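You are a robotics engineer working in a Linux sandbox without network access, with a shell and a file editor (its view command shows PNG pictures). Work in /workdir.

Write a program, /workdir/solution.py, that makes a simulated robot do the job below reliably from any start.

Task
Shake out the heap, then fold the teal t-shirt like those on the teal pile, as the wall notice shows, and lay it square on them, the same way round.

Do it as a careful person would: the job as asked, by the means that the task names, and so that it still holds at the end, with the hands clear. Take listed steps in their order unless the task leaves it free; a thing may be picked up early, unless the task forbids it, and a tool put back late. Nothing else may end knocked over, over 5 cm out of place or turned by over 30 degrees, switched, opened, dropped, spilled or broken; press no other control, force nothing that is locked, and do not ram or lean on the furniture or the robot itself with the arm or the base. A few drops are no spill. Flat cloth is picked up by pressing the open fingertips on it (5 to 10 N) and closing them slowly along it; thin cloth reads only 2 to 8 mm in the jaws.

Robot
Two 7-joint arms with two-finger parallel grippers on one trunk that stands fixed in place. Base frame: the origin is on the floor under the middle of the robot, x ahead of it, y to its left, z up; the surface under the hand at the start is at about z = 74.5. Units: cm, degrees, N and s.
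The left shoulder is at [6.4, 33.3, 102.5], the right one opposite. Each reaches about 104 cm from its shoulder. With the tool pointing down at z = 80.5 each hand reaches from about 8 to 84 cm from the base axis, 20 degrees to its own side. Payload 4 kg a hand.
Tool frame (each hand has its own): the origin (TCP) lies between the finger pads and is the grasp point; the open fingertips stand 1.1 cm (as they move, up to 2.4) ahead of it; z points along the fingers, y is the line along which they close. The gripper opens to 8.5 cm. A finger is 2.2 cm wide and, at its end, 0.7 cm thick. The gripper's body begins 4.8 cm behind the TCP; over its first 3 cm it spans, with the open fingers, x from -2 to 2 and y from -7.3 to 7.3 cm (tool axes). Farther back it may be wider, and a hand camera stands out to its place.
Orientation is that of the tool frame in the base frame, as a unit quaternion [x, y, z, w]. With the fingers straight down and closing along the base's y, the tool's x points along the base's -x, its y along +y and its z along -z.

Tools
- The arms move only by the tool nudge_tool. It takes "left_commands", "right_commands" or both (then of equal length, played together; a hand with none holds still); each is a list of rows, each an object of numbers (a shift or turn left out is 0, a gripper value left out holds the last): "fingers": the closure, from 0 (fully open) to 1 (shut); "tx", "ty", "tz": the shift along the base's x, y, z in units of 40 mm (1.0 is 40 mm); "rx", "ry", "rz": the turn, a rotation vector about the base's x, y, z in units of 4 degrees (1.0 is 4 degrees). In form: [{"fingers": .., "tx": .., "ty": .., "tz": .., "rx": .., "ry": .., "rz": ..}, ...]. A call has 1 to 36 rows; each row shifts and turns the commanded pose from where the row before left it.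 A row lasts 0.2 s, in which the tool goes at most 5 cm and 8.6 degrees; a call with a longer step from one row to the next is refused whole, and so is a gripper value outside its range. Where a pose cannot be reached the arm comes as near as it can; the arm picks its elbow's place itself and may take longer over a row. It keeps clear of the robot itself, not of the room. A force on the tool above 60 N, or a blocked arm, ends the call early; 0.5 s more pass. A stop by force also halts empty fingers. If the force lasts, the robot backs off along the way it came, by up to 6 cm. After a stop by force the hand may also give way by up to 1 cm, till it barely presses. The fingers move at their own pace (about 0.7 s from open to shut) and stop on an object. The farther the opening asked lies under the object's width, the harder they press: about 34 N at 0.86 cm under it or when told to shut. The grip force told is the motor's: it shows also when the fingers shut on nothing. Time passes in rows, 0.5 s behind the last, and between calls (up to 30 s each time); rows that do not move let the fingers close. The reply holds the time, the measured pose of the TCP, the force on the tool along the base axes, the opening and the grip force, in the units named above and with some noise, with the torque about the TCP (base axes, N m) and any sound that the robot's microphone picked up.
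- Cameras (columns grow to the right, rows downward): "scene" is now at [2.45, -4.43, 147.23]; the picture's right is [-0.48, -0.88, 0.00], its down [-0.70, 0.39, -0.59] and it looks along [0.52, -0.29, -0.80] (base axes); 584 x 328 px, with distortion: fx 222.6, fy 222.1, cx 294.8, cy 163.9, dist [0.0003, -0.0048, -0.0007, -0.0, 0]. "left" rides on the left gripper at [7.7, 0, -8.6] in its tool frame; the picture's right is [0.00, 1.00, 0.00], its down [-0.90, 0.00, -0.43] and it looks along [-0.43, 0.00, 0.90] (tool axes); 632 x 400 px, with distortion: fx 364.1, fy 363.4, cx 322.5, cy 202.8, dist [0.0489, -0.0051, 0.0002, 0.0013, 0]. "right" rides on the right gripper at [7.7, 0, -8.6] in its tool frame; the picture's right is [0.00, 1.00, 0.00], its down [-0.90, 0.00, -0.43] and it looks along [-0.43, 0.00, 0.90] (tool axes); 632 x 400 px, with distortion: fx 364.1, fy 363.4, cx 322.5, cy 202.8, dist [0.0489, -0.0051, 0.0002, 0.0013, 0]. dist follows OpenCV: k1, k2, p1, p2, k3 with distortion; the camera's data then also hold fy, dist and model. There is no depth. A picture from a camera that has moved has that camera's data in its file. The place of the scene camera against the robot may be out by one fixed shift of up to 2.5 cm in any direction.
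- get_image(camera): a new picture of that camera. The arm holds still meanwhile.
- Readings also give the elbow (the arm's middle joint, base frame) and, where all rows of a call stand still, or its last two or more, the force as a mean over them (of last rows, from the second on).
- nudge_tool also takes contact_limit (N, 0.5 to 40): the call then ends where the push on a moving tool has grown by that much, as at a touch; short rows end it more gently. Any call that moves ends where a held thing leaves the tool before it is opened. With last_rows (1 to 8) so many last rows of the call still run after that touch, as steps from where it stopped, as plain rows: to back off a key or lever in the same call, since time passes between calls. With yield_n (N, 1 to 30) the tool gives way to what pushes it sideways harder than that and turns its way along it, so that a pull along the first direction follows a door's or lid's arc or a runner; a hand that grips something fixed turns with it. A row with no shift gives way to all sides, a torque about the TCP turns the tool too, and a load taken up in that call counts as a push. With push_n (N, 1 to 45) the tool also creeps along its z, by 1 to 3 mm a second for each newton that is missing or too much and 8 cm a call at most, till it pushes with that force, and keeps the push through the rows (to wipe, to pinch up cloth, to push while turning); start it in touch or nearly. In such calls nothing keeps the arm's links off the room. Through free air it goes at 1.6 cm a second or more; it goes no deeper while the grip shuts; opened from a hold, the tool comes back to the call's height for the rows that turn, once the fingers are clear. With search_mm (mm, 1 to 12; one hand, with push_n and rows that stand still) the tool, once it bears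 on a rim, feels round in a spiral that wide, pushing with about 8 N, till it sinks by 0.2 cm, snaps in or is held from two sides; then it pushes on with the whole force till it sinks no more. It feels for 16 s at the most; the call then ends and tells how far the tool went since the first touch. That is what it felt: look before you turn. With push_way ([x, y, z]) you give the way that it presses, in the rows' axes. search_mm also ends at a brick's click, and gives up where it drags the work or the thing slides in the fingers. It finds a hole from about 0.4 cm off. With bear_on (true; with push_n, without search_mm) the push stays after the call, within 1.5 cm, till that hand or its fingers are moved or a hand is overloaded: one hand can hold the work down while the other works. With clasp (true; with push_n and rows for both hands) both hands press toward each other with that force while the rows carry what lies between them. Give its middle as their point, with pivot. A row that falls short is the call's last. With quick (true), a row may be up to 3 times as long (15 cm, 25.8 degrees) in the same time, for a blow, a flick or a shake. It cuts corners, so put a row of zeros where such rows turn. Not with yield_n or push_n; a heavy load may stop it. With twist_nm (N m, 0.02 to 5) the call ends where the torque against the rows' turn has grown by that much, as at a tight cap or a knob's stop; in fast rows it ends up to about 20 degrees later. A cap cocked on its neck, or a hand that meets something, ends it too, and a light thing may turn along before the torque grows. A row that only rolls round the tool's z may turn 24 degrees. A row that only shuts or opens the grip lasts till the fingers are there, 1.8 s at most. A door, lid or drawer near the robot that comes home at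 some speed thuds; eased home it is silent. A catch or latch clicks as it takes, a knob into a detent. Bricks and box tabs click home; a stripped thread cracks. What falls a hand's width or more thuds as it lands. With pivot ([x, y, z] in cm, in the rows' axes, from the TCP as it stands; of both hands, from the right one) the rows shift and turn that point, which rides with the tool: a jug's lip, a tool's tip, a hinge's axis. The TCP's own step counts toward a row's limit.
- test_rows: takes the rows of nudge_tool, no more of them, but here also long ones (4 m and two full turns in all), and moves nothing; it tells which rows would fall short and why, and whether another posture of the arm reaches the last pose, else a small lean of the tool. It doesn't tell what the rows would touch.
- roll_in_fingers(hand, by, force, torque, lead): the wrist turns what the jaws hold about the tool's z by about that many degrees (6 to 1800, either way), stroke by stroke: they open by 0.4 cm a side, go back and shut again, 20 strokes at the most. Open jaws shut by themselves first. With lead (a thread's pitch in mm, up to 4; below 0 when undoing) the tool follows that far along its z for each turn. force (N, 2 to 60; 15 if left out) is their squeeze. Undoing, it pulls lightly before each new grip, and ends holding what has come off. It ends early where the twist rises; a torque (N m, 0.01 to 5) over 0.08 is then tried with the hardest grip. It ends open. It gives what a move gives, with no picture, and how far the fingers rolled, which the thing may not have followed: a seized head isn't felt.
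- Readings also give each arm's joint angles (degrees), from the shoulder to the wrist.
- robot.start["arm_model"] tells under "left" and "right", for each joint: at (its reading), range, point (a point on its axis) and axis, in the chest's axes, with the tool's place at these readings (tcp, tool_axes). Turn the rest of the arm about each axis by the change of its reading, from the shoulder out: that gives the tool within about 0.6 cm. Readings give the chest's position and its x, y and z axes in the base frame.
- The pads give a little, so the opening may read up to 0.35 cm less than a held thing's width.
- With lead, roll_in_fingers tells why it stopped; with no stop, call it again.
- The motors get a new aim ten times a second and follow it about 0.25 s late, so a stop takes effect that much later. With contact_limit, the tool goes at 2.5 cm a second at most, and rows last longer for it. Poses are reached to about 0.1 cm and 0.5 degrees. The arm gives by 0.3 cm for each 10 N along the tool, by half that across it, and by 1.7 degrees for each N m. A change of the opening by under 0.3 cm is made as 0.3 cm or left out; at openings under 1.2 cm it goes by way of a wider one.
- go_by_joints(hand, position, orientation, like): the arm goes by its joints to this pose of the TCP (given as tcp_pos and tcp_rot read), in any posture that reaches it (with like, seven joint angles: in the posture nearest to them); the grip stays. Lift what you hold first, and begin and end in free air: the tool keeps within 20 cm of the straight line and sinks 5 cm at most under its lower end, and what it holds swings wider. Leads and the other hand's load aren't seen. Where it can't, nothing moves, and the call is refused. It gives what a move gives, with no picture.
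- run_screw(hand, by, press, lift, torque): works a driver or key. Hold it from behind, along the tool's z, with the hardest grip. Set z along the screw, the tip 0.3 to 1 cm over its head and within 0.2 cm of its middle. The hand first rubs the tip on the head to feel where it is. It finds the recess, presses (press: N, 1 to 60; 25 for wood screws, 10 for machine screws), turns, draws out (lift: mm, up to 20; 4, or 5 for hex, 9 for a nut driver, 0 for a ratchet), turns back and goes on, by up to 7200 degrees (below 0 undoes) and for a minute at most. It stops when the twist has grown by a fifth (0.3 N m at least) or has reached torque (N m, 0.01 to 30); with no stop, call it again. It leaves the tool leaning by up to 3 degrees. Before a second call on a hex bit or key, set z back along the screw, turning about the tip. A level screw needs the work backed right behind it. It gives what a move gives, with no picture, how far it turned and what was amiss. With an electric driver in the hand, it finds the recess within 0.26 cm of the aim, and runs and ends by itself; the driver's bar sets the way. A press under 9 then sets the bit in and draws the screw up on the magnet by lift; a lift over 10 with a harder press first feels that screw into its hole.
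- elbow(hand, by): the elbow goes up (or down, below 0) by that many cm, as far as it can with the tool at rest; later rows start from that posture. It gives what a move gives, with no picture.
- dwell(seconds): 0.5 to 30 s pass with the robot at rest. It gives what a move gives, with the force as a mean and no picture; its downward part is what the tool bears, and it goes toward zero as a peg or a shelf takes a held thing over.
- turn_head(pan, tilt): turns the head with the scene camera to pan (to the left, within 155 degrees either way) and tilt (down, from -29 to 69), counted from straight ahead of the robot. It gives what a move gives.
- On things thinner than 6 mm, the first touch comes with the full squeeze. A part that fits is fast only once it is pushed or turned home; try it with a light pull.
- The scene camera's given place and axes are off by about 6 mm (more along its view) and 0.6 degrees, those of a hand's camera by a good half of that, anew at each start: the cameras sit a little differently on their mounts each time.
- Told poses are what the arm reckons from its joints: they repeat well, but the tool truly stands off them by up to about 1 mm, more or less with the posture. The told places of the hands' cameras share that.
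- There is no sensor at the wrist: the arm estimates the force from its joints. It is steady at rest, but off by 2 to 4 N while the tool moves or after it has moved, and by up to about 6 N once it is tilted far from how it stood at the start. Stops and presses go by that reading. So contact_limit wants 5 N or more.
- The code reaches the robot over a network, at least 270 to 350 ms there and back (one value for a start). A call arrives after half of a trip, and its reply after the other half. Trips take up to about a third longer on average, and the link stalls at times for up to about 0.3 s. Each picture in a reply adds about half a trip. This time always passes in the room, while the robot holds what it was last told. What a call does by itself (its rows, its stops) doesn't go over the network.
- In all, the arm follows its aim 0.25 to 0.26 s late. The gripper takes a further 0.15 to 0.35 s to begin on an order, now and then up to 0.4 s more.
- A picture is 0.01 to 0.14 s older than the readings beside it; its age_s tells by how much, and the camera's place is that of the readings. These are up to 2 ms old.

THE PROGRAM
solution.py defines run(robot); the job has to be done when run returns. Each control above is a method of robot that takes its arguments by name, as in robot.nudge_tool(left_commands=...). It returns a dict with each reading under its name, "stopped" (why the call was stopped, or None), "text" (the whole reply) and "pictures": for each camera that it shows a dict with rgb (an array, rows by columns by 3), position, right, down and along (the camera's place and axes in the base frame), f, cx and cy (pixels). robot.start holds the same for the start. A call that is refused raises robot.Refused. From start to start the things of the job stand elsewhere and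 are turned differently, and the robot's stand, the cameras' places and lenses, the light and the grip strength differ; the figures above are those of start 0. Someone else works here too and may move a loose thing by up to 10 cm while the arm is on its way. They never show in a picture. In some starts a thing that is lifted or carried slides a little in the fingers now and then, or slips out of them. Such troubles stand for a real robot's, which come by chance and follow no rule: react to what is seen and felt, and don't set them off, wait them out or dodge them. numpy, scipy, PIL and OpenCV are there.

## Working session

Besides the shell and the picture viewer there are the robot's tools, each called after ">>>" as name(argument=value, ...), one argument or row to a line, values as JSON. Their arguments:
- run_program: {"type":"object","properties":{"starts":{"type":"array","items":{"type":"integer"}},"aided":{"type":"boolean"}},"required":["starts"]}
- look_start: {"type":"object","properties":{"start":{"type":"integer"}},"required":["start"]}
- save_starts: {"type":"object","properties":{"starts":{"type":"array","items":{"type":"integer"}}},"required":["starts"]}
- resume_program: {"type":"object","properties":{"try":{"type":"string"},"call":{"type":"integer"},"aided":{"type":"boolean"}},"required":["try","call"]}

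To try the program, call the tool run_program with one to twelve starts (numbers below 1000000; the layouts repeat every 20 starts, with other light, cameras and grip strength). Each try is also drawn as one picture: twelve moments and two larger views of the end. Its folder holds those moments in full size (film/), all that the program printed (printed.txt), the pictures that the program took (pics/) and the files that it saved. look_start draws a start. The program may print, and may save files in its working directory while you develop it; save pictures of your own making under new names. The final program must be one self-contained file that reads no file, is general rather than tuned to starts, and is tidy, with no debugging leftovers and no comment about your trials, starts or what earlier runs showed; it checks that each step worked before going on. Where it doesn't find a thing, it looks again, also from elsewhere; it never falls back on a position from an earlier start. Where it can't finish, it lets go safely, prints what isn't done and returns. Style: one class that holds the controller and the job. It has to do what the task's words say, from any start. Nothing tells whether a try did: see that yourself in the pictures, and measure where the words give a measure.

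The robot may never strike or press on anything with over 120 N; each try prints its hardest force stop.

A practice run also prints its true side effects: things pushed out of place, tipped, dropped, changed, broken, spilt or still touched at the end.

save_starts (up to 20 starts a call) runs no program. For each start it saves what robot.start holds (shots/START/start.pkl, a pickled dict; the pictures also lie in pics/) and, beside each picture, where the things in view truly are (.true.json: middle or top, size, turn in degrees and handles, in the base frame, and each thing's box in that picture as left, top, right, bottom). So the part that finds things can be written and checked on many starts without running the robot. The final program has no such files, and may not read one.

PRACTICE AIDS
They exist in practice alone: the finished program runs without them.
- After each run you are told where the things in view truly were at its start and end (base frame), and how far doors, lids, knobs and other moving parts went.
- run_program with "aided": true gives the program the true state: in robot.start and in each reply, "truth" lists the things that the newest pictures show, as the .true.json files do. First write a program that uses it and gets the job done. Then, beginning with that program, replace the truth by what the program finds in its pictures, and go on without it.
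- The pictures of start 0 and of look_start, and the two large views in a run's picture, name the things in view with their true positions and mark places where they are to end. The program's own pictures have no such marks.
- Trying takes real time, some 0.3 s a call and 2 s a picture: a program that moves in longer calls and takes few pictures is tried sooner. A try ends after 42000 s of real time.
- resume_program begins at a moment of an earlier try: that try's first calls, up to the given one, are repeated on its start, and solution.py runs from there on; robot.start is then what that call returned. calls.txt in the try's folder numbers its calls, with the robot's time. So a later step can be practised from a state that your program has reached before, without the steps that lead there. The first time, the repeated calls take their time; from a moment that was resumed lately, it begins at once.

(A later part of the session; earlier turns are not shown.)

View /workdir/dev/o.png

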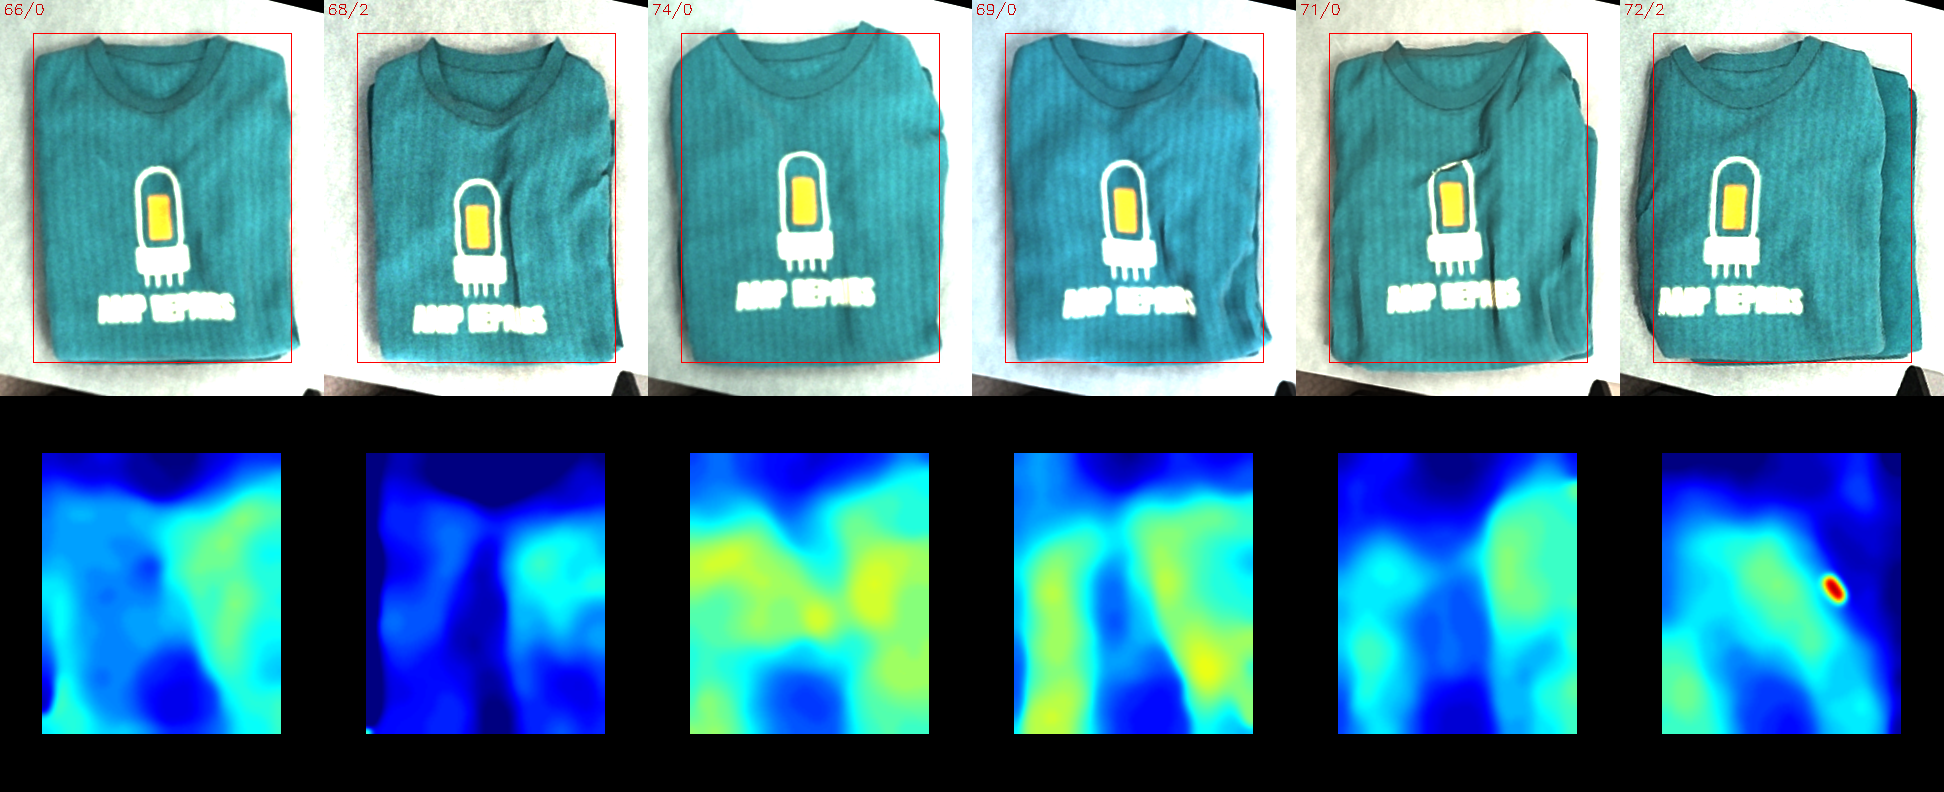

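View /workdir/runs/031_start73/film/03_70s.png

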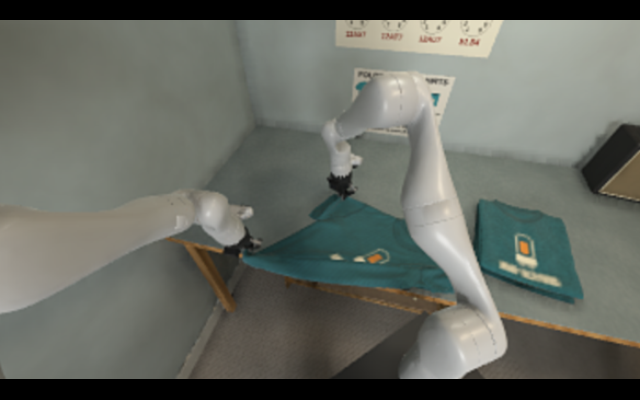

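```bash
cd /workdir/dev; wc -l src/*; cat src/a_base.py src/b_ctl.py src/c_grip.py
```

```text
  376 src/a_base.py
  157 src/b_ctl.py
   54 src/c_grip.py
   83 src/d1_open.py
  127 src/d2_fold.py
   64 src/e_pile.py
  128 src/f_stack.py
   85 src/g_job.py
    4 src/z_run.py
 1078 total
"""Shake out the teal t-shirt, fold it as the wall notice shows and lay it on the pile.

Places are given in the table's frame: u runs to the right along the table, v away from the
robot and z up from its top, in cm. A *frame* is (u, v, turn) of a thing lying on the table.
A *pose* of a hand is (u, v, z) of its shut fingertips, their lean from straight down toward
u and v, and the heading of the hand's camera, in degrees.

Only the right hand reaches the pile, and it takes two hands to lay the folded shirt down flat.
So the pile is slid to where both reach, and slid back with the shirt on it.
"""
import re
from types import SimpleNamespace

import cv2
import numpy as np
from scipy import ndimage
from scipy.spatial.transform import Rotation
from scipy.stats import siegelslopes

L, R = "left", "right"
AXES = np.array([[-1, -1, 0], [1, -1, 0], [0, 0, 2 ** .5]]) / 2 ** .5   # u, v, z in the base frame
ORIGIN = np.array([0, 0, 74.5])
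NEAR_EDGE, BACK_EDGE = 48.6, 120.5
SHOULDER = {L: AXES @ ([6.4, 33.3, 102.5] - ORIGIN), R: AXES @ ([6.4, -33.3, 102.5] - ORIGIN)}
UPPER_ARM, FOREARM, HAND, FINGERTIP = 42.08, 31.44, 33.35, 2.4
ELBOW_ROLL = {L: -8, R: -18}            # the third joint's angle in the posture that the arms keep
OPEN, EMPTY = 8.5, 0.1                  # openings: widest, and less than any cloth reads

PARKED = np.array([-28, 38, 16, 1, 15, 85])      # the left hand's pose when it is not needed

# One half of the flat shirt, from the middle of its hem, and the size of a folded one.
HEM, PIT, CUFF, TIP = (25, 0), (25.3, 40), (30, 38.8), (37, 50.5)
SLEEVE_TOP, SHOULDER_END, NECK, NAPE = (30, 56.3), (20.5, 61.2), (7.4, 65.8), (2.5, 64.1)
WIDTH, LENGTH, PILE_TOP = 28.6, 36.5, 3.9
HALF = np.array([WIDTH, LENGTH]) / 2
STRIP = np.array([24.8, 28.2])          # the widths at hem and shoulders with the sides in
LEFT_PART = np.array([11.8, 12.5])      # how much of that lies left of the shirt's middle; turning over evens it out

OPENED = np.array([-3, 53, -6])         # the frame in which the shirt is laid out to be looked over
LAID = np.array([-16, 53, -1])          # the frame in which it is laid out for folding
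PACKAGE = np.array([-22.5, 72.5, 9])    # the frame from which the folded shirt is turned over
ATTEMPTS, LAYS, PATIENCE = 12, 3, 650   # no new attempt is begun after PATIENCE seconds

# The map that pictures are drawn onto.
PIXELS = 4.0
MAP_U, MAP_V = np.meshgrid(np.arange(-66, 104, 1 / PIXELS), np.arange(36, 121, 1 / PIXELS))
MAP_CORNER = np.array([MAP_U[0, 0], MAP_V[0, 0]])


def unit(azimuth):
    angle = np.radians(azimuth)
    return np.stack([np.cos(angle), np.sin(angle)], -1)


def bearing(way):
    return np.degrees(np.arctan2(way[..., 1], way[..., 0]))


def place(frame, points):
    """Where points given in a frame (or in each of many frames) lie on the table."""
    frame, points = np.asarray(frame, float), np.asarray(points, float)
    if frame.ndim > 1 and points.ndim > 1:
        frame = frame[:, None]
    turn = frame[..., 2]
    return frame[..., :2] + points[..., :1] * unit(turn) + points[..., 1:] * unit(turn + 90)


def within(frame, points):
    """Points on the table, as seen from a frame."""
    return place([0, 0, -frame[2]], np.asarray(points) - frame[:2])


def outline(corners, side=1, step=1.0):
    """Evenly spaced points and their outward normals along an anticlockwise polyline."""
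    corners = np.array(corners, float)
    run = np.r_[0, np.cumsum(np.linalg.norm(np.diff(corners, axis=0), axis=1))]
    marks = np.arange(step / 2, run[-1], step)
    points = np.stack([np.interp(marks, run, corners[:, k]) for k in (0, 1)], 1)
    normals = unit(bearing(np.gradient(points, axis=0)) - 90)
    return np.stack([points, normals]) * [side, 1]


# ---------------------------------------------------------------- poses of the hands

def pose(at, height, azimuth=90.0, tilt=0.0, heading=None):
    """Fingertips over `at`, leaning by `tilt` toward `azimuth`."""
    return np.r_[at[:2], height, tilt * unit(azimuth), azimuth if heading is None else heading]


def shifted(p, way=(0, 0), up=0.0):
    return p + np.r_[way, up, 0, 0, 0]


def attitude(p):
    """The tool's axes (as columns) in the table's frame."""
    p = np.asarray(p)
    lean = Rotation.from_rotvec(np.radians(np.stack([p[..., 4], -p[..., 3], 0 * p[..., 3]], -1)))
    down = Rotation.from_euler("xz", np.stack([0 * p[..., 5] + 180, p[..., 5]], -1), degrees=True)
    return (lean * down).as_matrix()


def pose_from(tips, axes, near):
    """The pose of these tool axes, with its heading unwound to lie near `near`."""
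    lean = np.degrees(np.arccos(np.clip(-axes[2, 2], -1, 1))) * unit(bearing(axes[:, 2]))
    heading = -bearing((attitude(np.r_[tips, lean, 0]).T @ axes)[:, 0])
    return np.r_[tips, lean, (heading - near + 180) % 360 - 180 + near]


def pointing(lean):
    tilt = np.radians(np.linalg.norm(lean, axis=-1, keepdims=True))
    return np.concatenate([np.sin(tilt) * unit(bearing(lean)), -np.cos(tilt)], -1)


def strain(hand, tips, way):
    """How far the elbow and the wrist go beyond their easy range with the fingers along `way`."""
    wrist = np.asarray(tips) - HAND * way - SHOULDER[hand]
    out = np.hypot(wrist[..., 0], wrist[..., 1])
    span = np.hypot(out, wrist[..., 2])
    elbow = np.arccos(np.clip((span ** 2 - UPPER_ARM ** 2 - FOREARM ** 2) / (2 * UPPER_ARM * FOREARM), -1, 1))
    slope = np.arctan2(out, wrist[..., 2]) + elbow \
        - np.arctan2(FOREARM * np.sin(elbow), UPPER_ARM + FOREARM * np.cos(elbow))
    outward = (way[..., :2] * wrist[..., :2]).sum(-1) / out
    bend = np.degrees(np.arccos(np.clip(np.sin(slope) * outward + np.cos(slope) * way[..., 2], -1, 1)))
    bend *= np.sign(np.cos(slope) * outward - np.sin(slope) * way[..., 2])
    excess = [20 * (span - 71.2), 6 * (np.degrees(elbow) - 141), 3 * (10 - bend), 3 * (bend - 105), 3 * (12 - out)]
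    return np.maximum(excess, 0).sum(0)


def eased(hand, p):
    """The pose, leaning more or less where the arm needs it."""
    way = p[3:5] + 8 * unit(bearing(p[:2] - SHOULDER[hand][:2]))
    more = np.arange(-60, 100, .5)
    leans = p[3:5] + more[:, None] * unit(bearing(way))
    return np.r_[p[:3], leans[np.argmin(np.abs(more) + strain(hand, p[:3], pointing(leans)))], p[5]]


def fingertip_retreat(gap):
    """How far open fingertips stand behind shut ones."""
    return 1.3 * (gap / OPEN) ** 2.6


def stance(hand, at, closing, gap, height=0.0, scoop=0.0, pitch=0.0, heading=None, firm=False):
    """A reachable pose whose lower fingertip rests at `height`, the jaws' middle over `at`.

    The jaws close along azimuth `closing` (if `firm`, exactly; else the tips are kept level
    instead). They lean by `scoop` that way, and by about `pitch` toward the camera's heading.
    """
    wanted = bearing(at - SHOULDER[hand][:2]) if heading is None else heading
    square = closing + 90 + 180 * np.round((wanted - closing - 90) / 180)
    swing, bank = ([0.], np.arange(-10, 11, 2.)) if firm else (np.arange(-60, 61, 2.), [0.])
    swing, bank, nod = (g.ravel() for g in np.meshgrid(swing, bank, np.arange(-30, 66, 1.)))
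    sideways = (bank + scoop) * np.sign(unit(closing) @ unit(square + 90))
    axes = Rotation.from_euler("yxz", np.c_[nod, 180 + sideways, square + swing], degrees=True).as_matrix()
    cost = np.abs(swing) + 1.5 * np.abs(bank) + .7 * np.abs(nod - pitch)
    axes = axes[np.argmin(cost + strain(hand, np.r_[at, height + 1], axes[:, :, 2]))]
    tips = np.r_[at, height] + fingertip_retreat(gap) * axes[:, 2]
    tips[:2] += .8 * np.clip(4 * axes[2, 0], -1, 1) * axes[:2, 0]
    tips[2] += 1.1 * abs(axes[2, 0]) + (gap / 2 + .7) * abs(axes[2, 1])
    return pose_from(tips, axes, square)


def abreast(near, far, span):
    """The far hand's poses, each moved along v until it is `span` from the near hand's."""
    near, far = np.array(near), np.array(far)
    far[:, 1] = near[:, 1] + np.sqrt(span ** 2 - (far[:, 0] - near[:, 0]) ** 2 - (far[:, 2] - near[:, 2]) ** 2)
    return {L: near, R: far}


def arc(start, end, rise):
    """Waypoints that carry a held edge over from one pose to another."""
    shape = (.1, .4), (.4, 1), (.6, 1), (.88, .5), (1, 0)
    return [shifted(start + (end - start) * share, up=rise * part) for share, part in shape]


# ---------------------------------------------------------------- pictures

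def project(picture, points):
    """Pixel places of points given in the table's frame."""
    camera = np.array([picture[k] for k in ("right", "down", "along")], float)
    seen = (points @ AXES + ORIGIN - np.array(picture["position"], float)) @ camera.T
    x, y = (seen[..., k] / np.maximum(seen[..., 2], 1e-3) for k in (0, 1))
    k1, k2, p1, p2, k3 = picture["dist"]
    r2 = np.minimum(x * x + y * y, 4)
    radial = 1 + k1 * r2 + k2 * r2 ** 2 + k3 * r2 ** 3
    return np.float32([picture["f"] * (x * radial + 2 * p1 * x * y + p2 * (r2 + 2 * x * x)) + picture["cx"],
                       picture["fy"] * (y * radial + p1 * (r2 + 2 * y * y) + 2 * p2 * x * y) + picture["cy"]])


def blurred(image, sigma):
    return cv2.GaussianBlur(image.astype(np.float32), (0, 0), sigma)


def unhidden(picture, gap):
    """The pixels of a hand's camera that its own fingers leave free."""
    free = np.ones(picture["rgb"].shape[:2], np.float32)
    tip = FINGERTIP + .1 - fingertip_retreat(gap)
    profile = (-.15, tip), (1.2, tip), (-.15, -3), (2.2, -1.5), (4.5, -5)
    for side in (-1, 1):
        finger = np.array([[x, side * (gap / 2 + y), z] for x in (-1.3, 1.3) for y, z in profile])
        seen = (finger - [7.7, 0, -8.6]) @ np.array([[0, 1, 0], [-.9, 0, -.43], [-.43, 0, .9]]).T
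        pixels = seen[:, :2] / seen[:, 2:] * picture["f"] + [picture["cx"], picture["cy"]]
        cv2.fillConvexPoly(free, cv2.convexHull(pixels.astype(np.int32)), 0)
    free[:3] = 0
    return cv2.erode(free, np.ones((9, 9)))


def top_view(picture, gap, height):
    """A hand's picture on the map, for things at this height: what is seen, and what is teal."""
    cols, rows = project(picture, np.dstack([MAP_U, MAP_V, 0 * MAP_U + height]))
    rgb = cv2.remap(blurred(picture["rgb"], .7), cols, rows, cv2.INTER_LINEAR)
    seen = cv2.remap(unhidden(picture, gap), cols, rows, cv2.INTER_LINEAR) > .99
    hue = np.log((rgb[..., 1] + rgb[..., 2]) / 2 + 6) - np.log(rgb[..., 0] + 6)
    on_table = seen & (MAP_V > NEAR_EDGE + 1.5)
    table_hue = min(np.percentile(hue[on_table], 20), .2) if on_table.any() else 0
    teal = ndimage.binary_opening(seen & (hue > table_hue + .2))
    foot = AXES @ (picture["position"] - ORIGIN)
    slant = np.where(seen, np.hypot(MAP_U - foot[0], MAP_V - foot[1]) / foot[2], np.inf)
    return SimpleNamespace(rgb=rgb, seen=seen, teal=teal, slant=slant)


def merged(views):
    """One map from several, each place taken from the view that looks down on it most steeply."""
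    best = np.argmin([view.slant for view in views], axis=0)
    rows, cols = np.indices(best.shape)
    return SimpleNamespace(**{name: np.array([vars(view)[name] for view in views])[best, rows, cols]
                              for name in vars(views[0])})


def patch(view, near, least=40):
    """The patch of cloth nearest to a place, with its rim and the distance from that; or None."""
    away, nearest = ndimage.distance_transform_edt(~view.seen, return_indices=True)
    labels, _ = ndimage.label(ndimage.binary_fill_holes(view.teal[tuple(nearest)] & (away < 6 * PIXELS)))
    large = np.bincount(labels[view.seen], minlength=labels.max() + 1) > least * PIXELS ** 2
    large[0] = False
    if not large.any():
        return None
    off = np.where(large[labels], np.hypot(MAP_U - near[0], MAP_V - near[1]), np.inf)
    mask = labels == labels.flat[np.argmin(off)]
    outside = ndimage.distance_transform_edt(~mask) - ndimage.distance_transform_edt(mask) + mask - .5
    outside = ndimage.gaussian_filter(outside / PIXELS, 1)
    rim = max(cv2.findContours(mask.astype(np.uint8), cv2.RETR_EXTERNAL, cv2.CHAIN_APPROX_NONE)[0], key=len)
    rim = outline(rim[::-1, 0] / PIXELS + MAP_CORNER, step=.5)[0]
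    ink = mask & view.seen & ~view.teal
    return SimpleNamespace(
        mask=mask, seen=view.seen.astype(np.float32), outside=outside, slope=np.gradient(outside, 1 / PIXELS)[::-1],
        rim=rim, points=np.c_[MAP_U[mask], MAP_V[mask]], ink=np.c_[MAP_U[ink], MAP_V[ink]],
        printed=ink.sum() / PIXELS ** 2)


def sample(field, points):
    cells = (np.asarray(points) - MAP_CORNER) * PIXELS
    return ndimage.map_coordinates(field, [cells[..., 1], cells[..., 0]], order=1, mode="nearest")


def fit(cloth, shape, guesses, tolerance=.8, scales=(4, 3, 2, 2, 1.5, 1, 1, .8, .8, .8)):
    """The frame in which an outline best follows the patch's rim, and the share of it that does."""
    frames = np.atleast_2d(np.array(guesses, float))
    for scale in (*scales, None):
        points = place(frames, shape[0])
        miss, seen = sample(cloth.outside, points), sample(cloth.seen, points) > .9
        slope = np.stack([sample(s, points) for s in cloth.slope], -1)
        alike = seen & ((slope * place(frames * [0, 0, 1], shape[1])).sum(-1) > .3)
        if scale:
            arm = points - frames[:, None, :2]
            rate = np.dstack([slope, np.radians(slope[..., 1] * arm[..., 0] - slope[..., 0] * arm[..., 1])])
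            weight = alike / (1 + (miss / scale) ** 2) ** 2
            normal = np.einsum("gp,gpi,gpj->gij", weight, rate, rate) + np.diag([.2, .2, .02])
            pull = np.einsum("gp,gpi,gp->gi", weight, rate, miss)
            frames = frames - np.linalg.solve(normal, pull[..., None])[..., 0]
    share = (alike * np.exp(-(miss / tolerance) ** 2 / 2)).sum(1) / np.maximum(seen.sum(1), .7 * seen.shape[1])
    return frames[np.argmax(share)], share.max()


def edge_along(cloth, start, azimuth, reach):
    """Where a line from inside the patch leaves it, if that is in view; else None."""
    line = start + np.arange(0, reach, .05)[:, None] * unit(azimuth)
    beyond = np.nonzero(sample(cloth.outside, line) > 0)[0]
    if len(beyond) and beyond[0] and sample(cloth.seen, line[beyond[:1]])[0] > .9:
        return line[beyond[0]]
    return None


def fold_line(cloth, frame, side, stations):
    """The frame along a long edge of the patch, and how far anything sticks out beyond it."""
    edge = [edge_along(cloth, place(frame, [0, y]), frame[2] + 90 - 90 * side, 45) for y in stations]
    edge = [point for point in edge if point is not None]
    if len(edge) < len(stations) / 2:
        raise RuntimeError("the shirt's edge is not in view")
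    across, along = within(frame, edge).T
    slope, offset = siegelslopes(across, along)
    line = np.r_[place(frame, [offset, 0]), frame[2] - np.degrees(np.arctan(slope))]
    return line, np.max(side * within(line, edge)[:, 0])


def grain(picture):
    """The fine pattern of the cloth in a hand's picture, with bold edges toned down."""
    shade = np.log(picture["rgb"].astype(np.float32).sum(2) + 10)
    fine = blurred(shade, .7) - blurred(shade, 3)
    return unhidden(picture, OPEN) * fine / np.sqrt(blurred(fine ** 2, 2) + 1e-6)


def relief(pictures, frame):
    """Places on the pile, in its frame, and how high the cloth stands above it there.

    The height is the one at which the grain of the cloth agrees best between the pictures.
    """
    places = np.dstack(np.meshgrid(*(np.arange(-half, half, .2) for half in HALF - (1, 2.7))))
    on_table, heights = place(frame, places), np.arange(-1, 7, .15)
    grains = [grain(picture) for picture in pictures]
    agreement = []
    for height in PILE_TOP + heights:
        points = np.dstack([on_table, np.full(places.shape[:2], height)])
        seen = [cv2.remap(pattern, *project(picture, points), cv2.INTER_LINEAR)
                for picture, pattern in zip(pictures, grains)]
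        agreement.append(sum(seen[i] * seen[j] for i in range(len(seen)) for j in range(i)))
    best = ndimage.gaussian_filter(np.array(agreement), (1, 5, 5)).argmax(0)
    return places, blurred(ndimage.median_filter(heights[best], 9), 2)


def humps(places, heights):
    """The tops of the humps that stand out of a relief, the highest first."""
    tops = (heights == ndimage.maximum_filter(heights, 25)) & (heights > np.median(heights) + 1.4)
    spots = []
    for spot in places[tops][np.argsort(-heights[tops])]:
        if all(np.linalg.norm(spot - other) > 3 for other in spots):
            spots.append(spot)
    return spots[:5]


def protrusion(cloth, near=None):
    """The end of the lobe that sticks out most from a heap (near a place), and where it points."""
    depth = -cloth.outside
    radius = min(7, depth.max() - 1)
    beyond = ndimage.distance_transform_edt(depth < radius) / PIXELS
    rim = cloth.rim[(sample(cloth.seen, cloth.rim) > .9) & (cloth.rim[:, 1] > NEAR_EDGE + 2)]
    off = 0 if near is None else np.maximum(np.linalg.norm(rim - near, axis=1) - 8, 0)
    tip = rim[np.argmax(sample(beyond, rim) - off)]
    return tip, outward(cloth, tip)


def outward(cloth, tip):
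    """The azimuth in which the patch points at a place on its rim."""
    return bearing(tip - cloth.points[np.linalg.norm(cloth.points - tip, axis=1) < 8].mean(0))


def around(frame, shift, turn):
    """Guesses near a frame, turned about the middle of the shirt's body."""
    middle = np.array([0, 35])
    return [np.r_[place(frame, middle) + [du, dv] - place([0, 0, frame[2] + dt], middle), frame[2] + dt]
            for du in (-shift, 0, shift) for dv in (-shift, 0, shift) for dt in (-turn, 0, turn)]


def sleeve(side, cuff=(CUFF, TIP)):
    """The outline of one sleeve, on to beyond the neck."""
    beyond = np.array([NAPE, NECK, np.add(NECK, SHOULDER_END) / 2]) * [-1, 1]
    return outline([*cuff, SLEEVE_TOP, SHOULDER_END, NECK, NAPE, *beyond], side)


def flank(side):
    return outline([(10, 0), HEM, (PIT[0], PIT[1] - 5)], side)


def sleeve_top(frame, side):
    """The grip on the upper edge of a sleeve that lies in this frame."""
    return dict(at=place(frame, [29 * side, 53.3]), closing=frame[2] - 15 * side, gap=5.5, pitch=10)


def box(cloth):
    """The frame and the size of the upright rectangle that a folded shirt fills."""
    def spans(turn, share):
        return np.percentile(place([0, 0, -turn], cloth.rim), [share, 100 - share], axis=0)
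    turn = min(np.arange(-40, 40, .5), key=lambda t: np.prod(np.diff(spans(t, 4), axis=0)))
    low, high = np.c_[spans(turn, 9)[:, 0], spans(turn, 1.5)[:, 1]]
    return np.r_[place([0, 0, turn], (low + high) / 2), turn], high - low


class ShirtFolder:
    """Drives the two arms and does the job. A step that goes wrong raises RuntimeError."""

    def __init__(self, robot):
        self.robot = robot
        self.reading = robot.start
        self.poses = {}                 # where each hand will be once the queued rows have run
        self.rows = []                  # per row: hand -> (pose, opening or None)
        self.pile = None                # the pile's frame when last seen
        self.pile_shape = None          # its outline then, in that frame
        self.home = None                # the pile's own frame, while it stands elsewhere
        self.package = None             # the folded shirt's frame and size
        self.end = None                 # a place near which an end of the shirt was left
        self.stacked = False            # whether the shirt may lie on the pile
        for hand in (L, R):
            self.resync(hand)

    # ------------------------------------------------------------ moving

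    def measured(self, hand):
        """The place of the hand's TCP and its axes, in the base frame."""
        axes = Rotation.from_quat(self.reading[hand + "_tcp_rot"]).as_matrix()
        return np.array(self.reading[hand + "_tcp_pos"]), axes

    def resync(self, hand):
        tcp, axes = self.measured(hand)
        tips = AXES @ (tcp + FINGERTIP * axes[:, 2] - ORIGIN)
        self.poses[hand] = pose_from(tips, AXES @ axes, self.poses[hand][5] if hand in self.poses else 90)

    def gap(self, hand):
        return self.reading[hand + "_finger_gap"]

    def holds(self, hand):
        return EMPTY < self.gap(hand) < 1.4

    def go(self, paths, step=4.8, turn=8.0, gaps=None):
        """Queue a joint move of the hands through their waypoints (or to a single pose)."""
        paths = {hand: list(np.atleast_2d(path)) for hand, path in paths.items()}
        count = max(map(len, paths.values()))
        fine, effort = {}, 1e-9
        for hand, path in paths.items():
            path = [self.poses[hand]] * (count + 1 - len(path)) + path
            between = [eased(hand, p) for a, b in zip(path, path[1:]) for p in np.linspace(a, b, 17)[1:]]
            fine[hand] = np.array(path[:1] + between)
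            axes = attitude(fine[hand])
            shifts = np.linalg.norm(np.diff(fine[hand][:, :3] - FINGERTIP * axes[:, :, 2], axis=0), axis=1)
            turns = np.degrees(Rotation.from_matrix(axes[1:] @ axes[:-1].transpose(0, 2, 1)).magnitude())
            effort = np.maximum(effort, np.maximum(shifts / step, turns / turn))
            self.poses[hand] = fine[hand][-1]
        run = np.r_[0, np.cumsum(effort)]
        for mark in np.linspace(0, run[-1], int(np.ceil(run[-1])) + 1)[1:]:
            self.rows.append({hand: (np.array([np.interp(mark, run, column) for column in fine[hand].T]),
                                     (gaps or {}).get(hand)) for hand in paths})

    def creep(self, gaps, count, way=(0, 0), up=.05):
        """Queue rows that barely move, while the fingers go to these openings."""
        for _ in range(count):
            for hand in gaps:
                self.poses[hand] = shifted(self.poses[hand], way, up)
            self.rows.append({hand: (self.poses[hand], gap) for hand, gap in gaps.items()})

    def commands(self, hand, rows, longest):
        tcp, axes = self.measured(hand)
        commands = []
        for row in rows:
            p, gap = row.get(hand, (None, None))
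            shift = turn = np.zeros(3)
            if p is not None:
                aim = AXES.T @ attitude(p)
                shift = p[:3] @ AXES + ORIGIN - FINGERTIP * aim[:, 2] - tcp
                turn = Rotation.from_matrix(aim @ axes.T).as_rotvec(degrees=True)
                shift = shift * min(1, 4.98 * longest / (np.linalg.norm(shift) + 1e-9))
                turn = turn * min(1, 8.55 * longest / (np.linalg.norm(turn) + 1e-9))
                tcp, axes = tcp + shift, Rotation.from_rotvec(turn, degrees=True).as_matrix() @ axes
            commands.append(dict(zip(("tx", "ty", "tz", "rx", "ry", "rz"), (np.r_[shift, turn] / 4).tolist())))
            if gap is not None:
                commands[-1]["fingers"] = float(np.clip(1 - gap / OPEN, 0, 1))
        return commands

    def play(self, closing=(), **options):
        """Run the queued rows, and check that the hands got there and kept what they held."""
        rows, self.rows = self.rows, []
        while rows:
            part = rows[:int(np.ceil(len(rows) / np.ceil(len(rows) / 36)))]
            hands = [hand for hand in (L, R) if any(hand in row for row in part)]
            self.reading = self.robot.nudge_tool(
                **{hand + "_commands": self.commands(hand, part, 3 if options.get("quick") else 1) for hand in hands},
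                **options)
            stop, text = self.reading["stopped"], self.reading["text"]
            row = re.search(r"(?:stopped in|arm can:) row (\d+)", text)
            short = re.search(r"short by ([\d.]+) cm", text)
            trouble = None
            if any(self.gap(hand) < EMPTY for hand in (L, R) if hand not in closing):
                trouble = "the cloth slipped out of the fingers"
            elif "out of reach" in text:
                trouble = None if row and short and float(short.group(1)) < 2.5 else "a place is out of reach"
            elif stop and "contact_limit" not in options and not (row and "left the tool" in text):
                trouble = f"a move was stopped: {stop}"
            if trouble or "contact_limit" in options:
                for hand in (L, R):
                    self.resync(hand)
                if trouble:
                    raise RuntimeError(trouble)
                return
            rows = rows[max(1, int(row.group(1)) - (not short)) if row else len(part):]

    # ------------------------------------------------------------ looking

    def picture(self, hand):
        return self.robot.get_image(camera=hand)["pictures"][hand]

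    def view(self, hand, height=.4):
        return top_view(self.picture(hand), self.gap(hand), height)

    def look(self, spots, height=.4, park=True):
        """Bring the right hand over these places, open, and return what its camera sees."""
        views = []
        for spot in np.atleast_2d(spots) - [0, 6]:
            here = self.poses[R]
            azimuth = np.clip(bearing(spot - SHOULDER[R][:2]) + 5, 62, 95)
            paths = {R: [shifted(here, up=max(0, 14 - here[2])), pose(spot, 51, azimuth, 22, 90)]}
            if park and not np.allclose(self.poses[L], PARKED, atol=2):
                paths[L] = self.aside()
            self.go(paths, gaps={R: OPEN})
            self.play()
            views.append(self.view(R, height))
        for hand in (L, R) if park else (R,):
            self.straighten(hand)
        return merged(views)

    def straighten(self, hand):
        """Bring the elbow high and a little outward, out of the other arm's way."""
        like = np.array(self.reading[hand + "_joint angles"], float)
        roll = ELBOW_ROLL[hand]
        if abs(like[2] - roll) < (12 if hand == L else 20):
            return
        tips, bend = self.poses[hand], np.radians(like[3])
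        wrist = (tips[:3] - HAND * pointing(tips[3:5]) - SHOULDER[hand]) @ AXES
        out = np.hypot(*wrist[:2])
        pitch = np.arctan2(out, wrist[2]) - np.arctan2(np.sin(bend), UPPER_ARM / FOREARM + np.cos(bend))
        swing = np.degrees(np.arctan2(FOREARM * np.sin(bend) * np.sin(np.radians(roll)), out))
        like[[0, 1, 2, 4]] = bearing(wrist) * (1 if hand == R else -1) + swing, np.degrees(pitch), roll, -roll
        try:
            self.reading = self.robot.go_by_joints(
                hand=hand, position=list(self.reading[hand + "_tcp_pos"]),
                orientation=list(self.reading[hand + "_tcp_rot"]), like=like.tolist())
        except self.robot.Refused:
            self.reading = self.robot.elbow(hand=hand, by=20)

    def shirt_in(self, view, near):
        """The patch of cloth nearest to a place, leaving out the pile."""
        across, along = within(self.pile, np.dstack([MAP_U, MAP_V])).transpose(2, 0, 1)
        view.seen &= (across < -WIDTH / 2 - 2) | (across > WIDTH / 2 + 6) | (np.abs(along) > LENGTH / 2 + 4)
        cloth = patch(view, near)
        if cloth is None:
            raise RuntimeError("the shirt is not in view")
        return cloth

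    # ------------------------------------------------------------ gripping

    def bear(self, hands, force, deeper=.4):
        """Lower or raise fingertips that touch until they press with about this force."""
        lowest = {hand: self.poses[hand][2] - deeper for hand in hands}
        for _ in range(5):
            lack = {hand: force - self.reading[hand + "_ft_force"][2] for hand in hands}
            down = {hand: np.clip(newtons / 18, -1, self.poses[hand][2] - lowest[hand])
                    for hand, newtons in lack.items() if abs(newtons) > 5}
            moves = {hand: shifted(self.poses[hand], up=-by) for hand, by in down.items() if abs(by) > .1}
            if not moves:
                return
            self.go(moves)
            self.play()

    def pinch(self, grips, force=8.0, rise=2.0):
        """Press the open fingertips on the cloth and close them; try wider if they come up empty.

        `grips` holds the arguments of each hand's stance.
        """
        for wider in (0, 1.5, 3):
            opening = {hand: grip["gap"] + wider for hand, grip in grips.items()}
            spots = {hand: stance(hand, **{**grip, "gap": opening[hand]}) for hand, grip in grips.items()}
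            if wider:
                self.creep(opening, 4)
            else:
                self.go({hand: shifted(p, up=8) for hand, p in spots.items()}, gaps=opening)
            self.go({hand: shifted(p, up=2) for hand, p in spots.items()})
            self.go({hand: shifted(p, up=-force / 25) for hand, p in spots.items()}, step=1.5)
            self.play()
            self.bear(spots, force)
            self.creep(dict.fromkeys(spots, 0), round(1.5 + max(opening.values())), (.03, .03), .015)
            self.go({hand: shifted(self.poses[hand], up=rise + force / 25) for hand in spots})
            self.play(closing=spots)
            if max(map(self.gap, spots)) > .85:
                self.creep(dict.fromkeys(spots, 0), 2)
                self.play(closing=spots)
            grips = {hand: grip for hand, grip in grips.items() if not self.holds(hand)}
            if not grips:
                return
        raise RuntimeError("the fingers did not get hold of the cloth")

    def release(self, hands, azimuth, stroke=0.0, gap=2.2):
        """Queue: open a little, stroke the held edge out toward `azimuth`, and rise."""
        self.creep(dict.fromkeys(hands, gap), 4, .15 * unit(azimuth), .02)
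        if stroke:
            self.go({hand: shifted(self.poses[hand], stroke * unit(azimuth)) for hand in hands}, step=2)
        self.go({hand: shifted(self.poses[hand], up=6) for hand in hands})

    def aside(self):
        """The left hand's way to its place off the table."""
        here = self.poses[L]
        return [np.r_[(here[:2] + PARKED[:2]) / 2, max(here[2], 15), (here[3:] + PARKED[3:]) / 2], PARKED]
```

```bash
cd /workdir/dev; cat src/d1_open.py src/d2_fold.py
```

```text
    # ------------------------------------------------------------ shaking out

    def find_heap(self):
        """The shirt's patch, seen from right above, wherever it lies on the table."""
        for near in np.array([(-10, 75), (-35, 75), (20, 75), (-10, 102)], float):
            try:
                middle = self.shirt_in(self.look(near, 1.0), near).points.mean(0)
            except RuntimeError:
                continue
            u, v = np.clip(middle, (-25, 62), (30, 95))
            cloth = self.shirt_in(self.look((u, v), 1.0), middle)
            if sample(cloth.seen, cloth.rim).mean() < .9:
                cloth = self.shirt_in(self.look([(u, 64), (u, 96)], 1.0), middle)
            return cloth
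        raise RuntimeError("the shirt is not on the table")

    def hang_and_shake(self):
        """Lift the heap by an end that sticks out, shake it, and lay it down full length."""
        tip, azimuth = protrusion(self.find_heap(), self.end)
        self.end = None
        self.pinch({R: dict(at=tip - 2.8 * unit(azimuth), closing=azimuth + 90, gap=6, height=.2)})
        top = pose((-36, 68), 80, 135, 80)
        self.go({R: [shifted(self.poses[R], up=22), top]})
        self.play()
        for _ in range(3):
            self.go({R: shifted(top, (4, 0), -7)}, step=14, turn=24)
            self.creep({R: 0}, 1)
            self.go({R: top}, step=14, turn=24)
            self.creep({R: 0}, 1)
        self.play(quick=True)
        self.go({R: [pose((-2, 65), 46, 110, 40), pose((31, 64), 11, 80, 0)]})
        self.go({L: pose((-31, 52), 30, 90, 30)}, gaps={L: OPEN})
        self.play()

    def spread_by_the_ends(self):
        """Take the other end too, and lay the shirt down hanging between the hands."""
        cloth = self.shirt_in(self.view(L, 1.0), (-25, 64))
        tail = cloth.rim[np.argmin(cloth.rim[:, 0])]
        if np.linalg.norm(tail - self.poses[R][:2]) < 58:
            self.let_go()
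            self.end = tail
            raise RuntimeError("the shirt was not held by an end")
        azimuth = outward(cloth, tail)
        self.pinch({L: dict(at=tail - 3 * unit(azimuth), closing=azimuth + 90, gap=6.5, height=.2)})
        span = np.linalg.norm(self.poses[R][:2] - self.poses[L][:2]) + 4
        right = np.sqrt(span ** 2 - 12 ** 2) - 34
        self.go({L: [pose((-32, 68), 22, 92, 50), pose((-34, 77), 51.5, 95, 88), pose((-34, 77), 43, 95, 80),
                     pose((-34, 54), 12, 95, 30), pose((-34, 49), 4, 95, 20)],
                 R: [pose((right - 2, 78), 25, 90, 30), pose((right, 89), 53.5, 112, 70),
                     pose((right, 89), 45, 108, 60), pose((right, 63), 13, 80, 5), pose((right, 58), 5, 70, 0)]})
        self.release([R], -90, gap=5)

    def lay_by_a_side(self):
        """Take the sleeve that now lies free, and lay the shirt down to the right, collar away."""
        held, dropped = self.poses[L][:2], self.poses[R][:2]
        way, diagonal = bearing(dropped - held), bearing(np.add(TIP, HEM))
        cloth = self.shirt_in(self.look((-2, 78), park=False), (0, 70))
        fits = []
        for side, end in ((-1, HEM), (1, TIP)):         # the left hand has a corner of the hem, or a sleeve
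            turn = way + side * (diagonal + 12)
            guess = np.r_[held - place([0, 0, turn], [2.5 - end[0], end[1]]), turn]
            fits.append(fit(cloth, sleeve(side), around(guess, 5, 12)))
        (frame, share), (mirrored, other_share) = fits
        if other_share > max(.5, share):
            self.let_go()
            self.end = place(mirrored, TIP)
        if share < max(.5, other_share) or frame[2] < -65:
            raise RuntimeError("no sleeve lies free beside the corner that is held")
        self.pinch({R: sleeve_top(frame, -1)})
        self.lay_to_the_right(50.5)

    def lay_to_the_right(self, span):
        """Hang the shirt from the side that the hands hold, and lay it down with that side on the right."""
        self.go(abreast([pose((-28, 52), 24, 90, 35)], [pose((-20, 0), 30, 95, 50)], span))
        self.play()
        tension = AXES[1] @ np.subtract(self.reading["left_ft_force"], self.reading["right_ft_force"]) / 2
        span -= np.clip((tension - 4) / 7, 0, 5)
        self.go(abreast([pose((-32, 45), 58, 92, 55)], [pose((-42, 0), 69.5, 122, 80)], span))
        self.creep({L: 0, R: 0}, 2)
        self.go(abreast([pose((-29, 55), 45, 90, 45), pose((9, 55.5), 10, 60, 30, 70), pose((16, 55.5), 4, 52, 30, 65)],
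                        [pose((-25, 0), 53, 110, 70), pose((20, 0), 11, 88, 28), pose((27, 0), 4, 84, 25)], span))
        self.release((L, R), 0, gap=4.5)

    # ------------------------------------------------------------ folding

    def find_side(self, side, guess):
        """One side of the open shirt: the frames of its body and its sleeve, and the corner of its hem."""
        spots = place(guess, [[14 * side, 8], [0, 38], [20 * side, 50]])
        cloth = self.shirt_in(self.look(np.maximum(spots, (-20, 60))), place(guess, [0, 35]))
        body, body_share = fit(cloth, flank(side), around(guess, 5, 8))
        arm, _ = fit(cloth, sleeve(side), around(body, 3, 8))
        _, arm_share = fit(cloth, sleeve(side, cuff=()), arm, scales=(1, 1))
        corner = edge_along(cloth, place(body, [17 * side, 2.5]), body[2] + 90 - 90 * side, 11)
        self.end = place(guess, [TIP[0] * side, TIP[1]])
        if body_share < .45 or arm_share < .55 or corner is None:
            raise RuntimeError("the shirt does not lie open")
        return SimpleNamespace(side=side, cloth=cloth, body=body, arm=arm, corner=corner,
                               slack=within(arm, corner)[1] - 2.5, flat=body_share > .6 and arm_share > .78)

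    def take_side(self, found, far=None):
        """Pinch a side at its hem and its sleeve. Returns how far apart the hands then hold it taut."""
        turn = found.body[2]
        near = dict(at=found.corner - 1.1 * found.side * unit(turn), closing=turn - 20 * (found.side > 0),
                    gap=4.5, pitch=10)
        far = far or sleeve_top(found.arm, found.side)
        self.pinch({L: near, R: far}, rise=1.5)
        return np.linalg.norm(far["at"] - near["at"]) + np.clip(found.slack, 0, 2.5) + .3

    def fold_sides(self):
        """Lay the shirt out until it lies flat and face down, and fold both sides in."""
        for _ in range(LAYS):
            found = self.find_side(-1, OPENED)
            if found.cloth.printed < 20:
                self.fold_left_side(found)
                found = self.find_side(1, LAID)
                if self.fold_right_side(found):
                    return
            self.lay_to_the_right(self.take_side(found))
        raise RuntimeError("the shirt does not come to lie flat")

    def fold_left_side(self, found):
        """Lift the shirt by its left side, lay it out smooth, and fold that side in."""
        span = self.take_side(found)
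        u, v = LAID[:2] + (0, 3.5)
        near = [pose((u + 5, v), 25, 80, 30), pose((u + 19, v), 52, 72, 50), pose((u + 30, v), 60, 60, 58),
                pose((u + 29.5, v), 46, 60, 52), pose((u - 8, v), 9, 85, 20), pose((u - 20, v), 3.5, 90, 20)]
        far = [pose((u - 1, 0), 29, 100, 45), pose((u + 22, 0), 61, 102, 65), pose((u + 40, 0), 68, 98, 70),
               pose((u + 27.5, 0), 53, 104, 58), pose((u - 10, 0), 14, 104, 45), pose((u - 21, 0), 6, 115, 52)]
        self.go(abreast(near, far, span))
        self.play()
        ends = abreast([pose((u - 2.5, v + .3), 2, 90, 15)], [pose((u + 2.4, 0), 2.8, 98, 40)], span - .3)
        self.go({hand: arc(self.poses[hand], ends[hand][0], rise) for hand, rise in ((L, 2), (R, 5))}, step=3.5)
        self.release((L, R), 0, stroke=4.5)

    def fold_right_side(self, found):
        """Fold the other side in, if it lies flat and the first fold is straight and well placed."""
        cloth, arm = found.cloth, found.arm
        line, bulge = fold_line(cloth, found.body, -1, np.arange(4, 57, 2))
        halves = within(line, [found.body[:2], place(arm, [0, NAPE[1]])])[:, 0]
        tip = cloth.rim[np.argmin(np.linalg.norm(cloth.rim - place(arm, np.add(TIP, (4, 0))), axis=1))]
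        tucked = TIP[0] - within(arm, tip)[0]
        astray = np.abs(halves - LEFT_PART).max()
        if not found.flat or bulge > 2 or astray > 3 or tucked > 6.5 or found.slack > 5.5:
            return False
        self.take_side(found, dict(at=tip - unit(line[2]), closing=line[2], gap=4.5, pitch=10))
        corner, tip = within(line, [found.corner, tip])
        rippled = np.clip(2 * PIT[0] - corner[0] - (LAID[0] + .85 - line[0]), 0, 4)    # hem that is not in view
        width = STRIP[1] + np.clip(halves[1] - LEFT_PART[1], -1.2, 1)
        ends = {L: [2 * STRIP[0] + 7.7 - corner[0] - 1.5 * rippled, corner[1] + 1.5],
                R: [2 * width + 3 - tip[0], tip[1]]}
        paths = {}
        for hand, height, rise in ((L, 2, 3), (R, 2.8, 8)):
            lean_u, lean_v, heading = self.poses[hand][3:]
            mirrored = np.r_[place(line, ends[hand]), height, -lean_u, lean_v, 180 - heading]
            paths[hand] = arc(self.poses[hand], mirrored, rise)
        self.go(paths, step=3.5)
        self.release((L, R), line[2] + 180, stroke=4.5)
        return True

    def find_strip(self):
        """The shirt with its sides in: its patch, the frame along its left edge and the grips on its hem."""
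        cloth = self.shirt_in(self.look(place(LAID, [[0, 50], [0, 30], [0, 10]]), .8), place(LAID, [0, 33]))
        frame, size = box(cloth)
        self.end = place(frame, size / 2)
        frame[:2] = place(frame, [0, -size[1] / 2])
        (left, right), bulges = zip(*(fold_line(cloth, frame, side, np.arange(4, 57, 2)) for side in (-1, 1)))
        widths = within(left, place(right, [[0, 4], [0, 56]]))[:, 0]
        if np.abs(widths - STRIP).max() > 3.5 or max(bulges) > 2.5 or abs(size[1] - NECK[1]) > 4:
            raise RuntimeError("the sides are not folded in neatly")
        hem, _ = fold_line(cloth, np.r_[place(left, [widths[0] / 2, 10]), left[2] - 90], 1, np.arange(-9, 9.1, 1.5))
        grips = {}
        for hand, side in ((L, -1), (R, 1)):
            edge = edge_along(cloth, place(hem, [-3, 0]), hem[2] + 90 * side, 20)
            if edge is None:
                raise RuntimeError("the hem is not in view")
            along = side * np.clip(side * within(hem, edge)[1] - 2.5, 8, 13)
            edge = edge_along(cloth, place(hem, [-3, along]), hem[2], 6)
            at = place(hem, [np.clip(0 if edge is None else within(hem, edge)[0], -1, 1) - .6, along])
            grips[hand] = dict(at=at, closing=left[2] + 90, gap=4, scoop=6, firm=True, heading=180)
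        return cloth, left, grips

    def fold_hem(self):
        """Draw the shirt nearer by its hem, see where the collar has come to, and lay the hem up."""
        cloth, left, grips = self.find_strip()
        rim = within(left, cloth.rim)
        rim, top = np.roll(rim, -np.argmin(rim[:, 1]), axis=0), rim[:, 1].max()
        shoulders = outline(rim[rim[:, 1] > top - 18])
        marks = {hand: within(left, grips[hand]["at"]) + (apart, 0) for hand, apart in ((L, -.3), (R, .3))}
        at_hem, at_chest = (rim[np.abs(rim[:, 1] - y) < .6, 0].min() for y in (marks[L][1] + 2.5, top - 10))
        inset = np.clip(2.7 + at_chest - at_hem, 0, 2.7)    # turning over shifts the hem to the left
        start = (grips[L]["at"][1] + grips[R]["at"][1]) / 2
        self.pinch(grips)
        self.go({hand: [pose(place(left, mark + (0, v - start)), height, 90, lean, self.poses[hand][5])
                        for v, height, lean in ((43, 9, 0), (29.5, 23, 0), (44, 25, 8), (52, 23, 20))]
                 for hand, mark in marks.items()}, step=4)
        self.play()

        expected = np.r_[place(left, [0, 83.5 - left[1] - top]), left[2]]
        view = self.view(L, .8)
        view.seen &= MAP_V > 64
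        cloth = self.shirt_in(view, place(expected, [WIDTH / 2, top - 6]))
        frame, share = fit(cloth, shoulders, around(expected, 3, 4))
        if share < .6:
            frame = expected
        fold = top - .75 - LENGTH
        self.go({hand: [pose(place(frame, [x + inset, 2 * fold - y - short]), height, 90, lean, self.poses[hand][5])
                        for short, height, lean in ((13.5, 16, 10), (2, 3, 0 if hand == L else -20))]
                 for hand, (x, y) in marks.items()}, step=4)
        self.release((L, R), frame[2] + 90, stroke=3.5)
```

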